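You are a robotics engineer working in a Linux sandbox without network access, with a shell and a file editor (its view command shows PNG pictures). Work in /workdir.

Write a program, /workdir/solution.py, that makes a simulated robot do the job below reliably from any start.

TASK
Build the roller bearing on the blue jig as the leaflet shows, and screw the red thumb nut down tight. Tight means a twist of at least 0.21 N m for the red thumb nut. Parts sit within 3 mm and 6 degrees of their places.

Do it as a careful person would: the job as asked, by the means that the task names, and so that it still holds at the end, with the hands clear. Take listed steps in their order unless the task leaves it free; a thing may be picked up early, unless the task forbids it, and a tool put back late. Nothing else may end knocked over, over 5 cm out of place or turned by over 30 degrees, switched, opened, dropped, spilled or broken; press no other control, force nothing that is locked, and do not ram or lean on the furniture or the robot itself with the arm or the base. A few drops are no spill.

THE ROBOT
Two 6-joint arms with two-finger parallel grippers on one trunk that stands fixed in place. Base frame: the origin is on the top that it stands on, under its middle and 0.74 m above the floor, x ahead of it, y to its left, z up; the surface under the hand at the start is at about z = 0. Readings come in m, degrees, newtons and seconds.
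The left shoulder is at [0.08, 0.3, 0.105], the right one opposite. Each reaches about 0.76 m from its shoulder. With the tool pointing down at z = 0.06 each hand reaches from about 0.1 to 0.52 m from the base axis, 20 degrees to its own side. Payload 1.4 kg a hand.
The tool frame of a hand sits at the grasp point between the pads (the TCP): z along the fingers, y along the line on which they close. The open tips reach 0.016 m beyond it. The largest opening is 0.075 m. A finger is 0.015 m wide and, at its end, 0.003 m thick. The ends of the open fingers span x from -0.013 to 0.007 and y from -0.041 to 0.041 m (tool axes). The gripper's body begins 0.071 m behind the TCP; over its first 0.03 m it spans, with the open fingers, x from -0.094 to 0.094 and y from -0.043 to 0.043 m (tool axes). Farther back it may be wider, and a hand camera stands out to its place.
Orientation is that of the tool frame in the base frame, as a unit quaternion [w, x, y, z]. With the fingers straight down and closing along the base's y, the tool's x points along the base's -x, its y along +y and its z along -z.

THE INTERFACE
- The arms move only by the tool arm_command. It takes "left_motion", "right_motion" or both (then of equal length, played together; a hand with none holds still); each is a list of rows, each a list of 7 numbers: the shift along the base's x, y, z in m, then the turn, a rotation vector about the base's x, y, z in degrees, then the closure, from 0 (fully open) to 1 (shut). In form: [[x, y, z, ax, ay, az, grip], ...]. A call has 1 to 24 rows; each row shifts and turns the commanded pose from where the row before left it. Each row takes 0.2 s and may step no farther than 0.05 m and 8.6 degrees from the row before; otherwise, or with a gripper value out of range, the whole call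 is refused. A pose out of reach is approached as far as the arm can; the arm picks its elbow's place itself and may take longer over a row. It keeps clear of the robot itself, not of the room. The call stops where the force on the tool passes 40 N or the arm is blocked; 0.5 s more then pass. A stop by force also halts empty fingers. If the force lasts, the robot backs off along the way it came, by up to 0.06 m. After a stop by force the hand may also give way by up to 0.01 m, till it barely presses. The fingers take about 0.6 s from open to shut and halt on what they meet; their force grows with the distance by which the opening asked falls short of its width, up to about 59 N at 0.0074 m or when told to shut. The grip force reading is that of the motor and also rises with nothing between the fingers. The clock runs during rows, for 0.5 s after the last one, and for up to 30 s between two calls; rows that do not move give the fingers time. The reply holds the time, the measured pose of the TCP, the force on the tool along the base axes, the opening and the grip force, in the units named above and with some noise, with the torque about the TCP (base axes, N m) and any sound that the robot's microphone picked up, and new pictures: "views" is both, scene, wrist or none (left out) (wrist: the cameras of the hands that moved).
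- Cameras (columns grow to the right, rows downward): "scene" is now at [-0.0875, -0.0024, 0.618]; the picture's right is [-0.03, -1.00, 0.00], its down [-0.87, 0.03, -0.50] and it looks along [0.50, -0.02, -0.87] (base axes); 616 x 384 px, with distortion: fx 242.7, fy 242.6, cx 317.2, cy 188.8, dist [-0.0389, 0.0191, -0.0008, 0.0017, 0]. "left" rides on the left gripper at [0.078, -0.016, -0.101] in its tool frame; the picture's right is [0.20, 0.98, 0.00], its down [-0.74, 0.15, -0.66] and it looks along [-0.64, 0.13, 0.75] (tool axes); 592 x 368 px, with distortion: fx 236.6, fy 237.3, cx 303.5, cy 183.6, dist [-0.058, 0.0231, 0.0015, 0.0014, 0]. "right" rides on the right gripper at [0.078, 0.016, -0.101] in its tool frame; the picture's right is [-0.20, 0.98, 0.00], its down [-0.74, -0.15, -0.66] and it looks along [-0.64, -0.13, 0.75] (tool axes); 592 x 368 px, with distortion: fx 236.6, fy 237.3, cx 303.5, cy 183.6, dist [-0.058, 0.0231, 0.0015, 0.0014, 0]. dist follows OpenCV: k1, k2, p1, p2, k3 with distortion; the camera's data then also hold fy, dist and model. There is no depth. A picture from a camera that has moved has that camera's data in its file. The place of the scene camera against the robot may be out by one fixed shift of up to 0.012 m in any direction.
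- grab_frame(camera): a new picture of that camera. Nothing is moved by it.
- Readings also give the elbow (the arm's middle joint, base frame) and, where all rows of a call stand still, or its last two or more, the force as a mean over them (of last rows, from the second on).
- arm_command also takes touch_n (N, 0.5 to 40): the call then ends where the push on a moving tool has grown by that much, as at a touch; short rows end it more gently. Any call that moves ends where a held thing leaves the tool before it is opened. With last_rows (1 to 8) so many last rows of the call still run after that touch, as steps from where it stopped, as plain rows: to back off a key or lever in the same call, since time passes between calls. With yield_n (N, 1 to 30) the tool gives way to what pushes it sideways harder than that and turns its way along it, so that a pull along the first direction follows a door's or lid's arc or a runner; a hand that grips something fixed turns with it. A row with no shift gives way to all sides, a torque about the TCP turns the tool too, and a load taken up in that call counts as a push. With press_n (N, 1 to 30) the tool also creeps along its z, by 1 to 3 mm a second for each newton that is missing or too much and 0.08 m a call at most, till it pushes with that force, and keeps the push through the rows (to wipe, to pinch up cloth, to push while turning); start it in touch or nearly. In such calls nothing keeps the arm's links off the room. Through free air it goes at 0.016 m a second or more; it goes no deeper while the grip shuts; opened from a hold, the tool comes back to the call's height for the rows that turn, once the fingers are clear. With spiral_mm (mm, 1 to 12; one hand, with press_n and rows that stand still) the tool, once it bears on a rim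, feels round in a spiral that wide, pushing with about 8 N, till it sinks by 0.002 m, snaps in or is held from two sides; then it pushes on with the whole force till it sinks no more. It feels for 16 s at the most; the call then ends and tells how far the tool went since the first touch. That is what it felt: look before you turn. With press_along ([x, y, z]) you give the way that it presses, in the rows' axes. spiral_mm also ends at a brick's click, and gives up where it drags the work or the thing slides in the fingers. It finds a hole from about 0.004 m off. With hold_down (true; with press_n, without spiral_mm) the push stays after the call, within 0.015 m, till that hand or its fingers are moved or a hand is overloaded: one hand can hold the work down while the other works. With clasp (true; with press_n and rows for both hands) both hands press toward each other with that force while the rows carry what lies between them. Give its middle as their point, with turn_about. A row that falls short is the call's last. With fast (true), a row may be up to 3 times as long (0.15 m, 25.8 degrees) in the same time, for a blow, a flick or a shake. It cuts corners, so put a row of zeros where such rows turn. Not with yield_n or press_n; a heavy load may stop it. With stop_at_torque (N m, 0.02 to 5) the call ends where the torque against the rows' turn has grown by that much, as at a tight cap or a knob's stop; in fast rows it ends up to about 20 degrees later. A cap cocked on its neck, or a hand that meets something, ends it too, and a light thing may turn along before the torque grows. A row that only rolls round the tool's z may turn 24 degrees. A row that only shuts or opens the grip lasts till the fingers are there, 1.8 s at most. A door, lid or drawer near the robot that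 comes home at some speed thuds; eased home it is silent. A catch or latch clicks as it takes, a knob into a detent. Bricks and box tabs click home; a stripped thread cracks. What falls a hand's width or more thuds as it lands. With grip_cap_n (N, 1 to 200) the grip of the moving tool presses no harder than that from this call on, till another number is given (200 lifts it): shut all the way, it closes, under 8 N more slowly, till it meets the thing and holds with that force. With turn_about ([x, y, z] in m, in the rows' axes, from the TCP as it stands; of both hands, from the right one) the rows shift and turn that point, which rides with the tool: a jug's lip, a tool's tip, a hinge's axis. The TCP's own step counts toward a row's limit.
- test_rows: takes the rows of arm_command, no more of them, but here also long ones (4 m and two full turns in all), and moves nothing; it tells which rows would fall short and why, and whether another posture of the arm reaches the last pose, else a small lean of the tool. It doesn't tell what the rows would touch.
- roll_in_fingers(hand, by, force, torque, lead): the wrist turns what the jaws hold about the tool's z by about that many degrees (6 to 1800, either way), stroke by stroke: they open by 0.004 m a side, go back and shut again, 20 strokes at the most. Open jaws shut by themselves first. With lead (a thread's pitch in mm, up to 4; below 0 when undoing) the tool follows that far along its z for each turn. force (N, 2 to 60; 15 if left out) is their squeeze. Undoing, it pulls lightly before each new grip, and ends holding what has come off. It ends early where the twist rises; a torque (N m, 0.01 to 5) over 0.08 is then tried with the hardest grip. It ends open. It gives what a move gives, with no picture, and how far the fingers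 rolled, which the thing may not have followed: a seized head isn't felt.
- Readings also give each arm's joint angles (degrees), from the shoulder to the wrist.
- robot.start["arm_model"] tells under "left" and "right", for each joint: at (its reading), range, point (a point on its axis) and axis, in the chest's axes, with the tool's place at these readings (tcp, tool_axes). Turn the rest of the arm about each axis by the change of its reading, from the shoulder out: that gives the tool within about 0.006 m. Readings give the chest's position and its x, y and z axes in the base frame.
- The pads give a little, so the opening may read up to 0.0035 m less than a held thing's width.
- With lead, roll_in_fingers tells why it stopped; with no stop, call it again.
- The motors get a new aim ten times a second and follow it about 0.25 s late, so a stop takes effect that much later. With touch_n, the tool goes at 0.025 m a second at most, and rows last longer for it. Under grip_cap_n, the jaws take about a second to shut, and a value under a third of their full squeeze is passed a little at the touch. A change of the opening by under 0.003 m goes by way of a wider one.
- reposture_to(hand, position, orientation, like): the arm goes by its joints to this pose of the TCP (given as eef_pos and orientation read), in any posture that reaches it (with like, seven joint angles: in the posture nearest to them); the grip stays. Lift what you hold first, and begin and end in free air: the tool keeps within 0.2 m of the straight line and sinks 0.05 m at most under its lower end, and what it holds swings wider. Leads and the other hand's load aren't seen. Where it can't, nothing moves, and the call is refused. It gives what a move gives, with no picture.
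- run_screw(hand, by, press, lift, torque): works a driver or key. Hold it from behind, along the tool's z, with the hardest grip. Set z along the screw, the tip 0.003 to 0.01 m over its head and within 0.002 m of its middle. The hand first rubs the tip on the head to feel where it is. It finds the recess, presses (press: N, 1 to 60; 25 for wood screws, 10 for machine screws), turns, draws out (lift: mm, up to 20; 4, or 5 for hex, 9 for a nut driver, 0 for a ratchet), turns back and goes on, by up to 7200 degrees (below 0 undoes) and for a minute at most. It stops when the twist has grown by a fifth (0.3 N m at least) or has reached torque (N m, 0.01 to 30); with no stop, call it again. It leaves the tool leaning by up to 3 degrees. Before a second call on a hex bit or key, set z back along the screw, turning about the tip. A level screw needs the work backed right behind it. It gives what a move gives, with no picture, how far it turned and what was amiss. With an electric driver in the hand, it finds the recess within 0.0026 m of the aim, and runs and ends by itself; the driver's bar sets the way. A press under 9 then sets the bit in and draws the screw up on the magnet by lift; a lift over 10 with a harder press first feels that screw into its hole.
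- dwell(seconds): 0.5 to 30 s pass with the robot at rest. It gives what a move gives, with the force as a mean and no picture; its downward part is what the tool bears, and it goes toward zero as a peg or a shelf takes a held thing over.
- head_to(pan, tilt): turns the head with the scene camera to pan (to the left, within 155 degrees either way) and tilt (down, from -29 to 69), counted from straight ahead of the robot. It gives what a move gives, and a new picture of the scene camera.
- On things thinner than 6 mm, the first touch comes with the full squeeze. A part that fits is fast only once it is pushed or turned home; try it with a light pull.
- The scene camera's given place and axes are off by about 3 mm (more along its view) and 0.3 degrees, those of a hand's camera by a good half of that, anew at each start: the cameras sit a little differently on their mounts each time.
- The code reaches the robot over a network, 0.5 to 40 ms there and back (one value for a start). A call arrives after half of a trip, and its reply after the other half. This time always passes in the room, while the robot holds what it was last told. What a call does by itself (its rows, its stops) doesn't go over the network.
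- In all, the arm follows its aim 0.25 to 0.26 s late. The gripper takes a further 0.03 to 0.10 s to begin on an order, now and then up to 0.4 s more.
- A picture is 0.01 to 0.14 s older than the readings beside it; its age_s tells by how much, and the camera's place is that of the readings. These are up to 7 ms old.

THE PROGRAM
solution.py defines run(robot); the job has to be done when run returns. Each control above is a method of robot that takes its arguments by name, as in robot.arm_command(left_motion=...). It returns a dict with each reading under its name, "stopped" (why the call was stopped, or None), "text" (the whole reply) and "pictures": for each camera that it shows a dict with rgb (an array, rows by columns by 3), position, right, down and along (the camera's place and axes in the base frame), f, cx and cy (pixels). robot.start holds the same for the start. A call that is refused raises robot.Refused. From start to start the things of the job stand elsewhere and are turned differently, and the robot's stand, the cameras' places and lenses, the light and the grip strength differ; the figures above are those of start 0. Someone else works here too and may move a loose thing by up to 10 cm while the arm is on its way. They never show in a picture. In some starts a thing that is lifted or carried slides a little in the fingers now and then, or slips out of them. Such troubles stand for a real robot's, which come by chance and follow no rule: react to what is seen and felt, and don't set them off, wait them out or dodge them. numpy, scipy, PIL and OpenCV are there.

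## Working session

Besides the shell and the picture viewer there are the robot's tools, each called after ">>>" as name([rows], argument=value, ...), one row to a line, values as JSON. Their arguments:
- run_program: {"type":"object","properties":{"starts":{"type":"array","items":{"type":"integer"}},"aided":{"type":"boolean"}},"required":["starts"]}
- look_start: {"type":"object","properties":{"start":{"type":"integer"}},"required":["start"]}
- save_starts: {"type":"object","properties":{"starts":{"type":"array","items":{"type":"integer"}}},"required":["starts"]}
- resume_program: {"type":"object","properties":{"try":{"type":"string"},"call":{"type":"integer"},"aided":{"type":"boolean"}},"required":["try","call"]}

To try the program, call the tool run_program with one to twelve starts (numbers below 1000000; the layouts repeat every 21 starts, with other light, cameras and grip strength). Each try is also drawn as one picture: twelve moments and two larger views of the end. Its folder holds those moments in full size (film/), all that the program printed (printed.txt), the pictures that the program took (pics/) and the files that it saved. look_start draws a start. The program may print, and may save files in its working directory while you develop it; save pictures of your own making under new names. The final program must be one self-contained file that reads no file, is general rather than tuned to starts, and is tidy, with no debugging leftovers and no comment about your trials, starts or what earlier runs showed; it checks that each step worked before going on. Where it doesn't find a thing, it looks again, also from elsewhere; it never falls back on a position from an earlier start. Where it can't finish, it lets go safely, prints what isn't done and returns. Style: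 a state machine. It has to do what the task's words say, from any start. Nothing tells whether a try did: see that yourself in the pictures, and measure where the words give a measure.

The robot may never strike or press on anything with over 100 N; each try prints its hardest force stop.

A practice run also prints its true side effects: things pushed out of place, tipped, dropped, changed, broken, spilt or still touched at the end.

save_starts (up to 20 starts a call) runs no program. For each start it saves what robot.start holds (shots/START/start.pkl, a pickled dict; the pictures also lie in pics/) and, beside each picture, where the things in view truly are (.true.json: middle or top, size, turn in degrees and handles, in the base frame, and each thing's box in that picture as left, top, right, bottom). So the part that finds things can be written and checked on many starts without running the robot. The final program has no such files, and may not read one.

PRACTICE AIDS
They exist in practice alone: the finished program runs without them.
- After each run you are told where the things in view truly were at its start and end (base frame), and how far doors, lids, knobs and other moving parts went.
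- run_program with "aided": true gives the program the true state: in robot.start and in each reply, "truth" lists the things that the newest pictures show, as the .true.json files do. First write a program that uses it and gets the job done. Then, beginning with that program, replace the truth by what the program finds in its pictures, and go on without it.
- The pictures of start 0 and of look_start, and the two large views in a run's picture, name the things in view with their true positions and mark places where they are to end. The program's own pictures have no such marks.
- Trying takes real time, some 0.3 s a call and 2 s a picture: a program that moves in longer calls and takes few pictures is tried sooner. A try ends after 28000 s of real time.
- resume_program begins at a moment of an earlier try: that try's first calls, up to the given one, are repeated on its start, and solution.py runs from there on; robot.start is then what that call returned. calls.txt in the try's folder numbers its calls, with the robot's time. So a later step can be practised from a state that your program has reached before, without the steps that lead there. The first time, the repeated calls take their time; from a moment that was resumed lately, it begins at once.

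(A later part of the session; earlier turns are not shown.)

View /workdir/runs/032_start126/film.png

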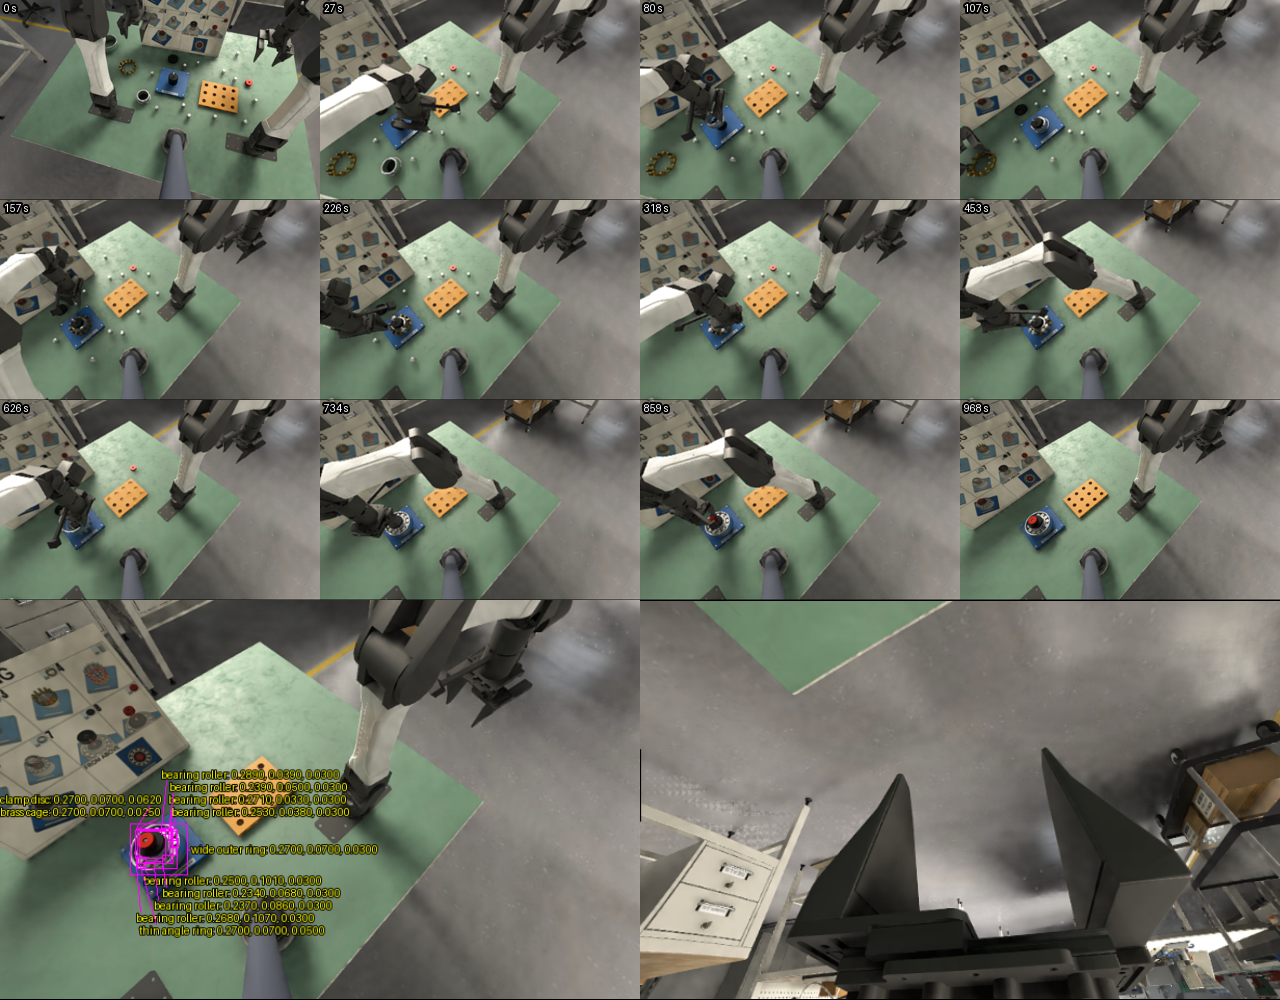

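```bash
cd /workdir; awk '/^\[ *(17[7-9]|18[0-9]|28[0-7]) /' runs/032_start129/trace.txt | grep -v "fit sight\|look bias\| miss \|built" | cut -c1-250 | head -70;  awk '/^\[ *(4[0-7]) /' runs/032_start129/trace.txt | grep -v "fit sight\|look bias\| miss \|built" | cut -c1-250 | head -40
```

```text
[177  429.7]     arm_command right 1 p [ 490.  -242.    30.5] w 13.7 F [0.7, 0.9, 0.3] T 0.0 2.7s
[177  429.7]       fit measure_held held_roller_shape sup 0.62 n 16 d [ 0.27 -0.81  0.  ] [-0.01 -0.02  0.  ]
[177  429.7]       held True [-0.91 -0.68 30.32] [  0.25   0.91 -57.29] vs plan [-0.77 -0.17 -1.67]
[177  429.7] == set_down 6
[178  435.1]     arm_command right 23 p [175.  -72.3  83.8] w 13.7 F [-0.5, 0.2, 0.1] T -0.01 9.6s
[179  441.5]     arm_command right 9 p [175.4 -71.8  30.5] w 13.7 F [1.0, 1.0, 3.9] T -0.02 7.5s
[180  444.5]     arm_command right 7 p [174.3 -72.5  82.8] w 25.8 F [0.8, 0.1, -1.2] T 0.01 3.0s
[180  444.5] == choose 6
[180  444.5]    move ('right', 'roller', array([  85.27, -179.11,    0.  ]), 'pitch -15', 'cost 0.55', 'q', array([ 51.78, -15.84,  41.21,  76.33,  10.03,  37.74]), 'direct', False) cpu 2.1
[180  444.5] == approach 6
[181  449.1]     arm_command right 9 p [  86.3 -174.6   83. ] w 31.6 F [0.0, 1.9, 0.1] T -0.02 6.0s
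[181  449.1] == grasp 6
[182  450.5]     arm_command right 8 p [  85.5 -175.4   77.6] w 31.6 F [0.6, 0.4, 0.5] T 0.0 1.4s
[182  450.5] PRINT Setback: the right arm stopped: right hand out of reach, approached as far as the arm can
[182  450.5] == recover 6
[183  451.3]     reposture_to right 0 p [  84.7 -176.7   82.3] w 31.6 F [1.1, 0.5, -0.5] T 0.02 0.9s
[184  453.1]     arm_command right 6 p [  84.6 -176.   111. ] w 31.6 F [1.2, -0.4, -0.9] T 0.03 3.5s
[184  453.1] == choose 6
[184  453.1]    move ('right', 'roller', array([  83.33, -180.29,    0.  ]), 'pitch 0', 'cost 1.34', 'q', array([ 92.42, -28.01,  44.19,  73.1 ,   1.18, -40.58]), 'direct', False) cpu 2.4
[184  453.1] == approach 6
[185  461.2]     arm_command right 19 p [  80.7 -180.1   87.9] w 31.6 F [0.2, 1.3, 0.5] T -0.04 8.4s
[185  461.2] == grasp 6
[186  462.9]     arm_command right 8 p [  80.2 -181.1   78.9] w 31.6 F [0.6, 1.6, 1.1] T -0.02 1.6s
[186  462.9] PRINT Setback: the right arm stopped: right hand out of reach, approached as far as the arm can
[186  462.9] == recover 6
[187  463.7]     reposture_to right 0 p [  80.4 -182.2   80.4] w 31.6 F [0.6, 0.6, -1.9] T -0.02 0.8s
[188  465.4]     arm_command right 6 p [  81.3 -182.7  108. ] w 31.6 F [-0.2, 0.5, -0.6] T 0.0 3.6s
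[188  465.4] == choose 6
[188  465.4]    move ('left', 'roller', array([119.86, -61.51,   0.  ]), 'pitch 0', 'cost 0.08', 'q', array([-79.02,  31.14, -16.81,  75.28,  -2.63,  -4.89]), 'direct', True) cpu 1.3
[188  465.4] == approach 6
[189  473.7]     arm_command right 24 p [ 131.3 -542.3  146.4] w 75.1 F [-1.2, 1.9, -0.8] T 0.03 7.5s
[280  639.4]     arm_command left 8 p [338.4 101.4 115.3] w 19.5 F [1.2, -0.5, 0.3] T 0.02 3.9s
[280  639.4] == inspect 10
[280  639.4]       fit seated roller_shape sup 0.96 n 23 d [0.15 0.23 0.06] [ 0. -0. -0.]
[280  639.4] == choose 11
[280  639.4]    move ('left', 'roller', array([  84.51, -180.03,    0.  ]), 'pitch 40', 'cost 1.30', 'q', array([-82.66,  20.13,   5.15,  26.2 , -16.31,  16.33]), 'direct', False) cpu 6.5
[280  639.4] == approach 11
[281  650.8]     arm_command left 20 p [  83.5 -170.7   90.7] w 32.8 F [-0.4, -0.4, 0.4] T 0.03 11.5s
[281  650.8] == grasp 11
[282  654.1]     arm_command left 8 p [  82.9 -173.2   37.4] w 32.8 F [-0.6, 0.4, -0.4] T 0.01 3.3s
[282  654.1]       swung [-0.08 -0.28  0.2 ] part-goal [-0.74  1.18 -1.15] q [-82.99  23.38  13.44  14.34 -16.29  16.  ]
[283  655.0]     arm_command left 1 p [  82.9 -173.3   37.5] w 13.2 F [-0.4, -0.5, 0.5] T 0.02 2.7s
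[283  655.0]       fit measure_held held_roller_shape sup 0.67 n 24 d [-0.17 -1.02  1.23] [-0.02 -0.01  0.  ]
[283  655.0]       held True [12.7   0.19 29.32] [-36.65  -0.17 -44.04] vs plan [-2.33  0.09  0.2 ]
[283  655.0] == set_down 11
[284  656.0]     arm_command left 10 p [  83.  -173.3   37.6] w 13.2 F [0.3, 1.0, 0.2] T 0.0 2.8s
[284  656.0] PRINT Setback: the left arm stopped: left hand out of reach, approached as far as the arm can
[284  656.0] == recover 11
[284  656.0] == set_down 11
[285  656.9]     reposture_to left 0 p [  82.7 -173.3   37.6] w 13.2 F [0.5, -2.0, 0.9] T 0.01 1.3s
[286  657.7]     arm_command left 10 p [  82.6 -173.3   37.6] w 13.2 F [0.0, -2.5, 1.5] T 0.03 2.3s
[286  657.7] PRINT Setback: the left arm stopped: left hand out of reach, approached as far as the arm can
[286  657.7] == recover 11
[286  657.7] == set_down 11
[287  658.6]     reposture_to left 0 p [  82.6 -173.3   37.6] w 13.2 F [0.9, -1.3, 1.5] T 0.01 1.3s
[ 40  108.3]     arm_command left 9 p [259.3 219.9  23.9] w 74.7 F [-0.3, -0.5, -0.4] T 0.02 3.6s
[ 40  108.3]       swung [-0.02 -0.25 -0.13] part-goal [-0.87  0.78  0.13] q [-21.19   2.2   36.09  51.97  -2.47   5.83]
[ 41  109.8]     arm_command left 1 p [259.3 219.9  23.9] w 62.3 F [-0.5, -0.8, 0.3] T 0.0 3.3s
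[ 41  109.8]       fit measure_held cage_shape sup 0.85 n 201 d [-0.84  0.42  1.01] [-0.02 -0.1   0.55]
[ 41  109.8]       fit measure_held cage_shape sup 0.85 n 202 d [-0.85  0.44  1.06] [-0.02 -0.09  0.55]
[ 41  109.8]       fit measure_held cage_shape sup 0.85 n 201 d [-0.85  0.42 -1.9 ] [-0.05 -0.12  0.56]
[ 41  109.8]       fit measure_held cage_shape sup 0.85 n 201 d [-0.85  0.43  4.08] [-0.03 -0.09  0.56]
[ 41  109.8]       fit measure_held cage_shape sup 0.85 n 202 d [-0.85  0.44  7.01] [-0.03 -0.1   0.56]
[ 41  109.8]       fit measure_held cage_shape sup 0.86 n 202 d [-0.85  0.43  9.96] [-0.02 -0.12  0.63]
[ 41  109.8]       held True [26.04  0.05 24.37] [  0.26  -0.13 -57.3 ] vs plan [-1.24  0.23 -1.26]
[ 41  109.8] == carry 1
[ 42  113.4]     arm_command left 12 p [342.6  68.5 110.6] w 0.0 F [0.0, 0.3, 0.5] T 0.03 STOP stopped in row 12 (left hand): the held thing left the tool; the commanded pose is now the measured one 6.0s
[ 42  113.4] PRINT Setback: the left arm stopped: stopped in row 12 (left hand): the held thing left the tool; the commanded pose is now the measured one
[ 42  113.4] == recover 1
[ 43  114.2]     reposture_to left 0 p [342.3  68.8 110.7] w 0.0 F [-0.5, 0.2, -0.5] T 0.01 0.8s
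[ 44  115.9]     arm_command left 5 p [341.5  69.5 110.8] w 5.9 F [-1.5, 0.4, -0.5] T -0.03 3.9s
[ 44  115.9] == inspect 1
[ 44  115.9]       fit seated cage_shape sup 0.00 n 0 d [-0.24  0.11 -0.  ] [0. 0. 0.]
[ 44  115.9] == press 1
[ 45  121.8]     arm_command left 7 p [353.9  78.8 105.3] w 0.5 F [-1.2, 1.5, -1.1] T 0.03 7.0s
[ 46  125.1]     arm_command left 13 p [354.6  78.8  39.4] w 0.5 F [0.7, -0.3, 0.2] T 0.08 3.4s
[ 47  127.2]     arm_command left 8 p [355.6  78.6 105.3] w 0.5 F [-1.0, 1.0, -0.5] T -0.01 1.9s
[ 47  127.2] == choose 1
[ 47  127.2]    move ('left', 'cage', array([326.23, 193.07,   0.  ]), 'pitch 0', 'cost 0.06', 'q', array([-11.3 ,  14.73,   8.71,  66.89,  -2.27, -44.79]), 'direct', True) cpu 0.9
[ 47  127.2] == approach 1
```

```bash
cd /workdir && wc -l src/*.py && cat src/n_job.py
```

```text
   202 src/a_kin.py
    76 src/b_view.py
   170 src/c_fit.py
   215 src/d_shapes.py
   107 src/e_survey.py
    40 src/f_body.py
   105 src/g_space.py
   142 src/h_arm.py
   137 src/i_calib.py
   123 src/j_parts.py
   160 src/k_hand.py
   164 src/l_bench.py
   282 src/m_plan.py
   439 src/n_job.py
  2362 total


# --------------------------------------------------------------------------
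# The job
# --------------------------------------------------------------------------

HOVER = 7 * MM
FLEX = 0.15   # of how far a hand stays short of its aim, the share that the motors do not show
SURVEY_PANS = (0, 45, -45)
NOWHERE = Pose((10.0, 0.0, 0.0))
SNUG, TIGHT = 0.25, 0.45   # N m as read, the wrist's friction included
NUT_GRIP_LEVEL, NUT_TURN_LEVEL = NUT.seat + 3 * MM, NUT.seat - 1 * MM
FREE_TURNS = 4   # the nut needs more than that to get from the stud's tip to the disc
MOST_SETBACKS, MOST_MOVES, MOST_SEARCHES, MOST_TRIES, MOST_TURNS = 10, 30, 2, 5, 12


class Aim:
    """Where to aim a held part, given that it may be off from where it seems, most of all along the line of sight."""

    def __init__(self, sight):
        draws = np.random.default_rng(0).standard_t(3, (2000, 4))
        self.errors = (0.45 * draws[:, :3] + 1.1 * draws[:, 3:] * sight) * MM
        self.weights, self.shift, self.tries = np.ones(len(draws)), np.zeros(3), 0

    def chances(self, shifts):
        """For each shift and each error, whether the part goes in."""
        return ramp(np.linalg.norm((shifts[:, None] + self.errors)[..., :2], axis=2), 1.4 * MM, 0.8 * MM)

    def landed(self, offset, rim):
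        """Aim anew, as the part landed at offset from its entry; rim gives the height of what lies around that."""
        places = offset + self.errors
        self.weights *= 1 - 0.95 * self.chances(offset[None])[0]
        if rim:
            self.weights /= 1 + ((places[:, 2] - rim(places)) / (0.7 * MM)) ** 2
        shifts = grid_shifts(4 * MM, 0.3 * MM)
        self.shift, self.tries = shifts[np.argmax(self.chances(shifts) @ self.weights)], self.tries + 1


class Step:
    """What has been tried for the part that comes next."""

    def __init__(self):
        self.setbacks = self.moves = self.searches = 0
        self.failed, self.outlooks = [], []
        self.turned, self.stroke, self.grip = 0.0, None, None

    def shuns(self, part):
        return sum(flat_distance(part.pose.p, place) < 0.01 for place in self.failed) > 1


class Job:
    """The state machine: each state is a method that returns the next one."""

    def __init__(self, robot):
        self.robot = robot
        self.hands = [Hand(robot, name) for name in SIDE]
        self.hand = self.bench = self.planner = self.move = self.stand = self.aim = None
        self.calibrated, self.step = [], Step()

    def run(self, state):
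        while state:
            try:
                state = state()
            except (Setback, self.robot.Refused) as setback:
                print("Setback:", setback)
                self.step.setbacks += 1
                if state in (self.approach, self.grasp):
                    self.planner.mishaps.append(self.move)
                state = self.recover if self.step.setbacks <= MOST_SETBACKS else self.give_up

    # ---- looking and travelling ------------------------------------------

    def scene(self, reply):
        view = View(reply["pictures"]["scene"])
        colour = view.bench_colour()
        view.balance(BENCH_GREEN if colour is None else colour)
        hide_stand(view)
        for hand in self.hands:
            hide_arm(view, hand.name, hand.arm.q, hand.arm.opening)
        return view

    def look(self, rough=False):
        """The working hand's last picture, with its camera's pose checked against the jig."""
        hand = self.hand
        if hand.part and not hand.grips(hand.part.kind):
            raise Setback(f"the {hand.part.kind.name} slipped out")
        view, state = hand.view(), hand.arm.state
        covers = [(hand.eye.tool(*state) @ hand.held, hand.part.kind.tube)] if hand.part else []
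        self.bench.sight(hand.eye, state, view, covers, rough)
        hand.bias = view.pose @ hand.eye.camera(state).inv()
        return view

    def way(self, hand, start, goal, opening=None, margin=0.012):
        """Legs from one posture to another, above the parts."""
        points = np.vstack([hand.points(), hand.points(opening)])
        way = find_way(self.planner.space(hand), hand.name, start, goal, points, margin)
        if way is None:
            raise Setback(f"no free way for the {hand.name} arm")
        return [(q, BRISK) for q in way]

    def travel(self, hand, goal, opening=None, settle=2, margin=0.012):
        """Go to a posture, and take a picture there unless the arm is not to settle."""
        hand.bias = Pose()
        hand.arm.follow(self.way(hand, hand.arm.links, goal, opening, margin), opening, settle, look=settle > 0)

    def park(self, hand):
        if np.abs(hand.arm.q - park_posture(hand.name)).max() > 5 * DEG:
            self.travel(hand, park_posture(hand.name), FULL_OPENING, settle=0)

    def use(self, hand):
        """Make hand the working one; at its first use its arm is calibrated."""
        self.park(self.planner.other(hand))
        self.hand = hand
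        if hand not in self.calibrated:
            for q in self.planner.sighting_postures(hand, 6):
                self.travel(hand, q, FULL_OPENING, settle=3, margin=0.025)
                hand.check_mount()
                self.look(rough=True)
                self.bench.calibration.refine()
            self.calibrated.append(hand)
        return hand

    # ---- handling ----------------------------------------------------------

    def lift_to(self, stand):
        """Legs that lift the held part from where it is and take it above a stand."""
        hand = self.hand
        over_jig = flat_distance(hand.part_pose.p, self.bench.jig.p) < OUTER.radius
        legs = hand.lift((OVER_STUD if over_jig else CARRY_LEVEL) - hand.part_pose.p[2])
        hand.bias = Pose()
        return legs + self.way(hand, legs[-1][0], stand.above)

    def let_go(self, level, opening, look=False):
        """Open the fingers and lift their tips to a level."""
        hand = self.hand
        hand.hold(None, None)
        hand.arm.follow(hand.lift(level - hand.tip_level), min(opening, FULL_OPENING), 1 + look, look, open_first=True)

    def put_down_here(self):
        hand = self.hand
        if hand.part:
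            hand.arm.follow(hand.shaft(hand.tool, [0.0, -hand.part_pose.p[2]], SLOW), settle=2)

    def entry(self):
        """The pose at which the held part enters its place."""
        return Pose(self.bench.entry(self.hand.part.kind) + self.aim.shift, self.stand.pose.R)

    def hover(self, legs, level):
        """After legs, come from a level to just above the entry, from where the shoulder alone gets there."""
        hand, entry = self.hand, self.entry()
        tool = entry @ hand.held.inv()
        down = hand.shaft(tool, [level - entry.p[2], HOVER + 6 * MM, 0.0])
        posture = down.pop()[0]
        posture[1] += HOVER / joint_twists(hand.name, posture, entry.p)[2, 1]
        hand.arm.learn(*hand.arm.follow(legs + down + [(posture, GENTLE)], settle=3, look=True))

    def watch(self):
        """Measure the part in the fingers and those on the jig in the last picture."""
        hand, kind = self.hand, self.hand.part.kind
        view = self.look()
        if not hand.measure_held(view) and self.step.setbacks < 4:
            raise Setback(f"the {kind.name} has shifted in the fingers")
        self.bench.watch_built(view, [(hand.part_pose, kind.tube)])

    def around_nut(self, yaws, level):
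        """Legs that turn the hand about the stud."""
        tools = [Pose(self.bench.jig.p + UP * level, rot_z(yaw)) @ self.step.grip for yaw in yaws]
        return [(q, BRISK) for q in map(self.hand.posture, tools) if q is not None]

    def nut_yaws(self):
        """The yaws of the stroke that lie behind the hand and those that lie ahead of it."""
        stroke = self.step.stroke
        now = (self.hand.tool @ self.step.grip.inv()).yaw
        at = int(np.argmin(np.abs(wrap(np.array(stroke) - now))))
        return stroke[at::-1], stroke[at + 1:]

    def built_in(self, pose):
        self.bench.built.append(Part(self.bench.next_kind, pose))
        self.step = Step()
        return self.choose

    # ---- states ----------------------------------------------------------

    def begin(self):
        """Find the jig, the tray and the leaflet."""
        view = self.scene(self.robot.start)
        jig = find_jig(view)
        for pan in SURVEY_PANS:
            if jig is None:
                view = self.scene(self.robot.head_to(pan=pan / 2, tilt=52))
                jig = find_jig(view)
        if jig is None:
            print("Not done: nothing is built, as the blue jig was not found.")
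            return None
        self.bench = Bench(jig, find_tray(view), find_leaflet(view, jig) or NOWHERE, [hand.eye for hand in self.hands])
        self.planner = Planner(self.bench, self.hands)
        for hand in self.hands:
            hand.check_mount()
        return self.survey

    def survey(self):
        """Find the loose parts with the head camera, the arms out of its way."""
        bench = self.bench
        for hand in self.hands:
            self.park(hand)
        views = [self.scene(self.robot.head_to(pan=pan, tilt=62)) for pan in SURVEY_PANS]
        if not self.calibrated:
            bench.leaflet = find_leaflet(views[0], bench.jig) or bench.leaflet
            bench.sight(bench.head, views[0].told, views[0], rough=True)
            self.use(self.planner.builder)
            bench.leaflet = upright(bench.leaflet.shifted(bench.head.x[:3]))
        bench.loose = []
        for view in views:
            bench.sight(bench.head, view.told, view)
            bench.add(find_parts(view, bench.wanted(), (0.42, 0.0), (0.52, 0.8), bench.ground))
        return self.choose

    def search(self):
        """Look for the next part: with the head camera, then from close by, outward from where a part went missing."""
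        step = self.step
        if not step.outlooks:
            step.searches += 1
            step.failed, step.outlooks = [], self.planner.outlooks(self.bench.last_loss)
            return self.survey if step.searches <= MOST_SEARCHES else self.give_up
        hand, posture, place = step.outlooks.pop(0)
        self.travel(self.use(hand), posture, FULL_OPENING, margin=0.02)
        self.bench.refresh(self.look(), place, 0.16)
        return self.choose

    def choose(self):
        step = self.step
        if self.bench.next_kind is None:
            return self.finish
        self.move = self.planner.next_move(self.hand, [part for part in self.bench.loose if not step.shuns(part)])
        if self.move is None:
            return self.search
        step.moves += 1
        return self.approach if step.moves <= MOST_MOVES else self.give_up

    def approach(self):
        """Go above the part, and see whether it is still there."""
        move, hand = self.move, self.use(self.move.hand)
        part, kind, expected = move.part, move.part.kind, move.part.pose.p
        self.travel(hand, move.pick.above, kind.widths[0])
        if part not in self.bench.refresh(self.look(), expected):
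            self.step.failed.append(expected)
            self.bench.forget(part)
            return self.choose
        move.pick = part.kind is kind and self.planner.taking(hand, part, part.pose, move.grip, move.pick.pose)
        return self.grasp if move.pick and flat_distance(expected, part.pose.p) < 0.015 else self.choose

    def grasp(self):
        move, hand = self.move, self.hand
        part, kind, tool = move.part, move.part.kind, move.pick.pose @ move.grip
        self.step.failed.append(part.pose.p)
        hand.arm.learn(*hand.arm.follow(hand.shaft(tool, [CARRY_LEVEL, 8 * MM, 0.0]), settle=2))
        hand.trim(hand.tool.to_world(PAD), tool.to_world(PAD), np.array([0.9, 1.3, 1.3]) * MM)
        if (hand.tool.p - tool.p)[2] > 4.5 * MM:
            raise Setback(f"the fingers did not get down beside the {kind.name}")
        hand.arm.set_opening(0.0, look=True)
        if not hand.grips(kind):
            raise Setback(f"the fingers missed the {kind.name}")
        self.step.failed.pop()
        self.bench.forget(part)
        view, across = self.look(), hand.tool.R[:, 1]
        hand.hold(part, hand.tool.inv() @ move.pick.pose.shifted(across * ((hand.tool.p - tool.p) @ across)))
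        hand.measure_held(view, standing=True)
        return self.carry if move.direct else self.set_down

    def set_down(self):
        """Leave the held part on a free place of the bench."""
        hand, part = self.hand, self.hand.part
        stand = self.planner.leaving(hand, part, hand.held.inv()) or self.planner.leaving(hand, part, self.move.grip)
        if stand is None:
            raise Setback(f"no place to leave the {part.kind.name}")
        hand.arm.follow(self.lift_to(stand), settle=2, look=True)
        self.bench.refresh(self.look(), stand.pose.p)
        if self.planner.free_room(part, stand.pose.p) < 8 * MM:
            raise Setback(f"the place for the {part.kind.name} is taken")
        tool = stand.pose @ hand.held.inv()
        hand.arm.follow(hand.shaft(tool, [CARRY_LEVEL, 6 * MM]) + hand.shaft(tool, [6 * MM, -2 * MM], SLOW), settle=2)
        part.pose, part.brought = upright(hand.part_pose @ Pose(UP * part.kind.height / 2)), True
        part.kind = ROLLER if abs(stand.pose.R[2, 0]) > 0.5 else part.kind
        self.let_go(CARRY_LEVEL + part.kind.pinch[2], hand.arm.opening + 2 * LET_GO)
        self.bench.loose.append(part)
        return self.choose

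    def carry(self):
        hand, kind = self.hand, self.hand.part.kind
        self.stand = self.planner.entering(hand, kind, hand.held.inv()) or self.planner.entering(hand, kind, self.move.grip)
        if self.stand is None:
            raise Setback(f"the {kind.name} cannot be built in as it is held")
        self.aim = Aim(self.stand.pose.R @ unit(hand.held.to_local(hand.eye.mount.p) - UP * kind.height / 2))
        legs = self.lift_to(self.stand)
        if kind is ROLLER:
            self.hover(legs + legs[-1:], OVER_STUD)
        else:
            hand.arm.follow(legs, settle=2, look=True)
            self.watch()
            self.hover([], hand.part_pose.p[2])
        return self.line_up

    def line_up(self):
        """Bring the part, as the camera shows it, level and straight above its entry."""
        hand = self.hand
        for _ in range(3):
            self.watch()
            pose, goal = hand.part_pose, self.entry().p
            if pose.R[2, 2] < np.cos(3 * DEG) or pose.p[2] < goal[2] + 2 * MM:
                self.hover([], pose.p[2])
            elif hand.trim(pose.p, goal, np.array([np.inf, 0.35, 0.3]) * MM) > 2.5 * MM:
                hand.arm.send([hand.arm.aim], look=True)
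            else:
                break
        return self.insert

    def insert(self):
        """Lower the part gently; if it lands on a rim, lift it and line it up again."""
        hand, kind = self.hand, self.hand.part.kind
        entry = self.entry()
        tool = Pose(entry.p, hand.part_pose.R) @ hand.held.inv()
        depth = kind.entry - kind.release + (2 * MM if kind.release == kind.seat else 0)
        start = hand.arm.links + hand.swung(hand.part_pose.p, entry.p - UP * 2 * MM) * [0, 1, 0, 0, 0, 0]
        first = min(depth, 12 * MM)
        hand.arm.follow([(start, SLOW)] + hand.shaft(tool, [-2 * MM, -first], SLOW), settle=2)
        offset = hand.part_pose.p - self.bench.entry(kind)
        if offset[2] > min(5 * MM - first, -3.2 * MM):
            self.aim.landed(offset + UP * FLEX * (offset[2] + first), self.bench.pocket_rim if kind is ROLLER else None)
            if self.aim.tries == MOST_TRIES:
                raise Setback(f"the {kind.name} did not go in")
            self.hover([], hand.part_pose.p[2])
            return self.line_up
        if depth > first:
            hand.arm.follow(hand.shaft(tool, [-first, -depth], 2 * SLOW), settle=2)
        if kind is not NUT:
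            return self.release
        self.step.stroke, self.step.grip = self.planner.stroke(hand, self.move.grip), hand.held.inv()
        hand.hold(None, None)
        return self.screw

    def screw(self):
        """Turn the nut clockwise for one stroke, in shorter steps once it begins to bind."""
        arm, yaws, twists = self.hand.arm, self.nut_yaws()[1], [0.0]
        while yaws:
            count = 1 if twists[-1] > SNUG else 3 if self.step.turned > FREE_TURNS * 2 * np.pi else 16
            legs, yaws = self.around_nut(yaws[:count], NUT_TURN_LEVEL), yaws[count:]
            if legs:
                arm.follow(legs)
                twists.append(arm.reply[arm.name + "_ft_torque"][2])
                self.step.turned += len(legs) * STROKE_STEP
            if min(twists[-2:]) > TIGHT:
                return self.release
        return self.regrip if self.step.turned < MOST_TURNS * 2 * np.pi else self.give_up

    def regrip(self):
        """Turn the open fingers back, and take the nut again."""
        hand, step = self.hand, self.step
        step.grip = self.move.grip
        hand.arm.follow(self.around_nut(self.nut_yaws()[0], NUT_GRIP_LEVEL), NUT.widths[0], settle=2, open_first=True)
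        hand.arm.set_opening(0.0)
        if not hand.grips(NUT):
            step.stroke = None
            raise Setback("the thumb nut is not on the stud")
        return self.screw

    def release(self):
        self.let_go(OVER_STUD, self.hand.arm.opening + LET_GO * (3 if self.step.stroke else 1), look=True)
        return self.inspect

    def inspect(self):
        """See whether the part that left the fingers over the jig sits in its place."""
        view = self.look()
        self.bench.watch_built(view, [])
        pose = self.bench.seated(view, self.bench.next_kind)
        if pose:
            return self.built_in(pose)
        self.bench.refresh(view, self.bench.jig.p, 0.2)
        return self.press

    def press(self):
        """Push the part home with the shut fingertips; where they stop tells whether it is there."""
        hand, kind = self.hand, self.bench.next_kind
        seat = self.bench.seat(kind)
        top, proud = kind.seat + kind.height, np.inf
        for turn in (15, 195, 105, 285) if kind.face[0] else (0, 0):
            point = seat + heading(turn * DEG) * (kind.radius - 2.5 * MM) * (kind.face[0] > 0) + UP * kind.height
            stand, grip = self.planner.touching(hand, self.bench.jig.to_world(point))
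            self.travel(hand, stand.above, 0.0)
            self.look()
            tool = stand.pose @ grip
            hand.arm.follow(hand.shaft(tool, [hand.tip_level - top, 0.015]) + hand.shaft(tool, [0.015, -0.014], SLOW), settle=2)
            before, proud = proud, hand.tip_level - top
            hand.arm.follow(hand.lift(max(OVER_STUD, top + 0.015) - hand.tip_level))
            if proud < -2.5 * MM:
                self.step.stroke = None
                return self.choose
            if max(proud, before if kind.face[0] else 0.0) < 2.5 * MM:
                return self.built_in(Pose(seat))
        raise Setback(f"the {kind.name} stands proud of its place")

    def recover(self):
        """Get clear of the work; a part that is still held is put down, to be taken anew."""
        hand = self.hand
        if hand is None:
            return self.survey
        if hand.part and hand.grips(hand.part.kind):
            return self.set_down
        if self.step.stroke and hand.tip_level < STUD[3]:
            return self.regrip
        lost, over_jig = hand.part, flat_distance(hand.tool.to_world(PAD), self.bench.jig.p) < OUTER.radius + 0.02
        self.bench.last_loss = hand.tool.p if lost else self.bench.last_loss
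        opening = self.move.part.kind.widths[0] if self.move and not over_jig else hand.arm.opening + LET_GO
        self.let_go(OVER_STUD, opening, look=True)
        if lost and over_jig:
            return self.inspect
        self.bench.refresh(self.look(), hand.tool.p, 0.2)
        return self.choose

    def finish(self):
        for hand in self.hands:
            self.park(hand)
        print("The bearing is built and the thumb nut is tight.")

    def give_up(self):
        """Put down what is held, get the hands clear, and tell what is left to do."""
        hand = self.hand
        ways_out = [self.set_down] if hand and hand.part and hand.grips(hand.part.kind) else []
        ways_out += [self.put_down_here, lambda: self.let_go(OVER_STUD, hand.arm.opening + 2 * LET_GO)] if hand else []
        for action in ways_out + [lambda each=each: self.park(each) for each in self.hands]:
            try:
                action()
            except (Setback, self.robot.Refused) as setback:
                print("Setback:", setback)
        print("Not done:", ", ".join(kind.name for kind in STEPS[len(self.bench.built):]))


def run(robot):
    job = Job(robot)
    job.run(job.begin)
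```

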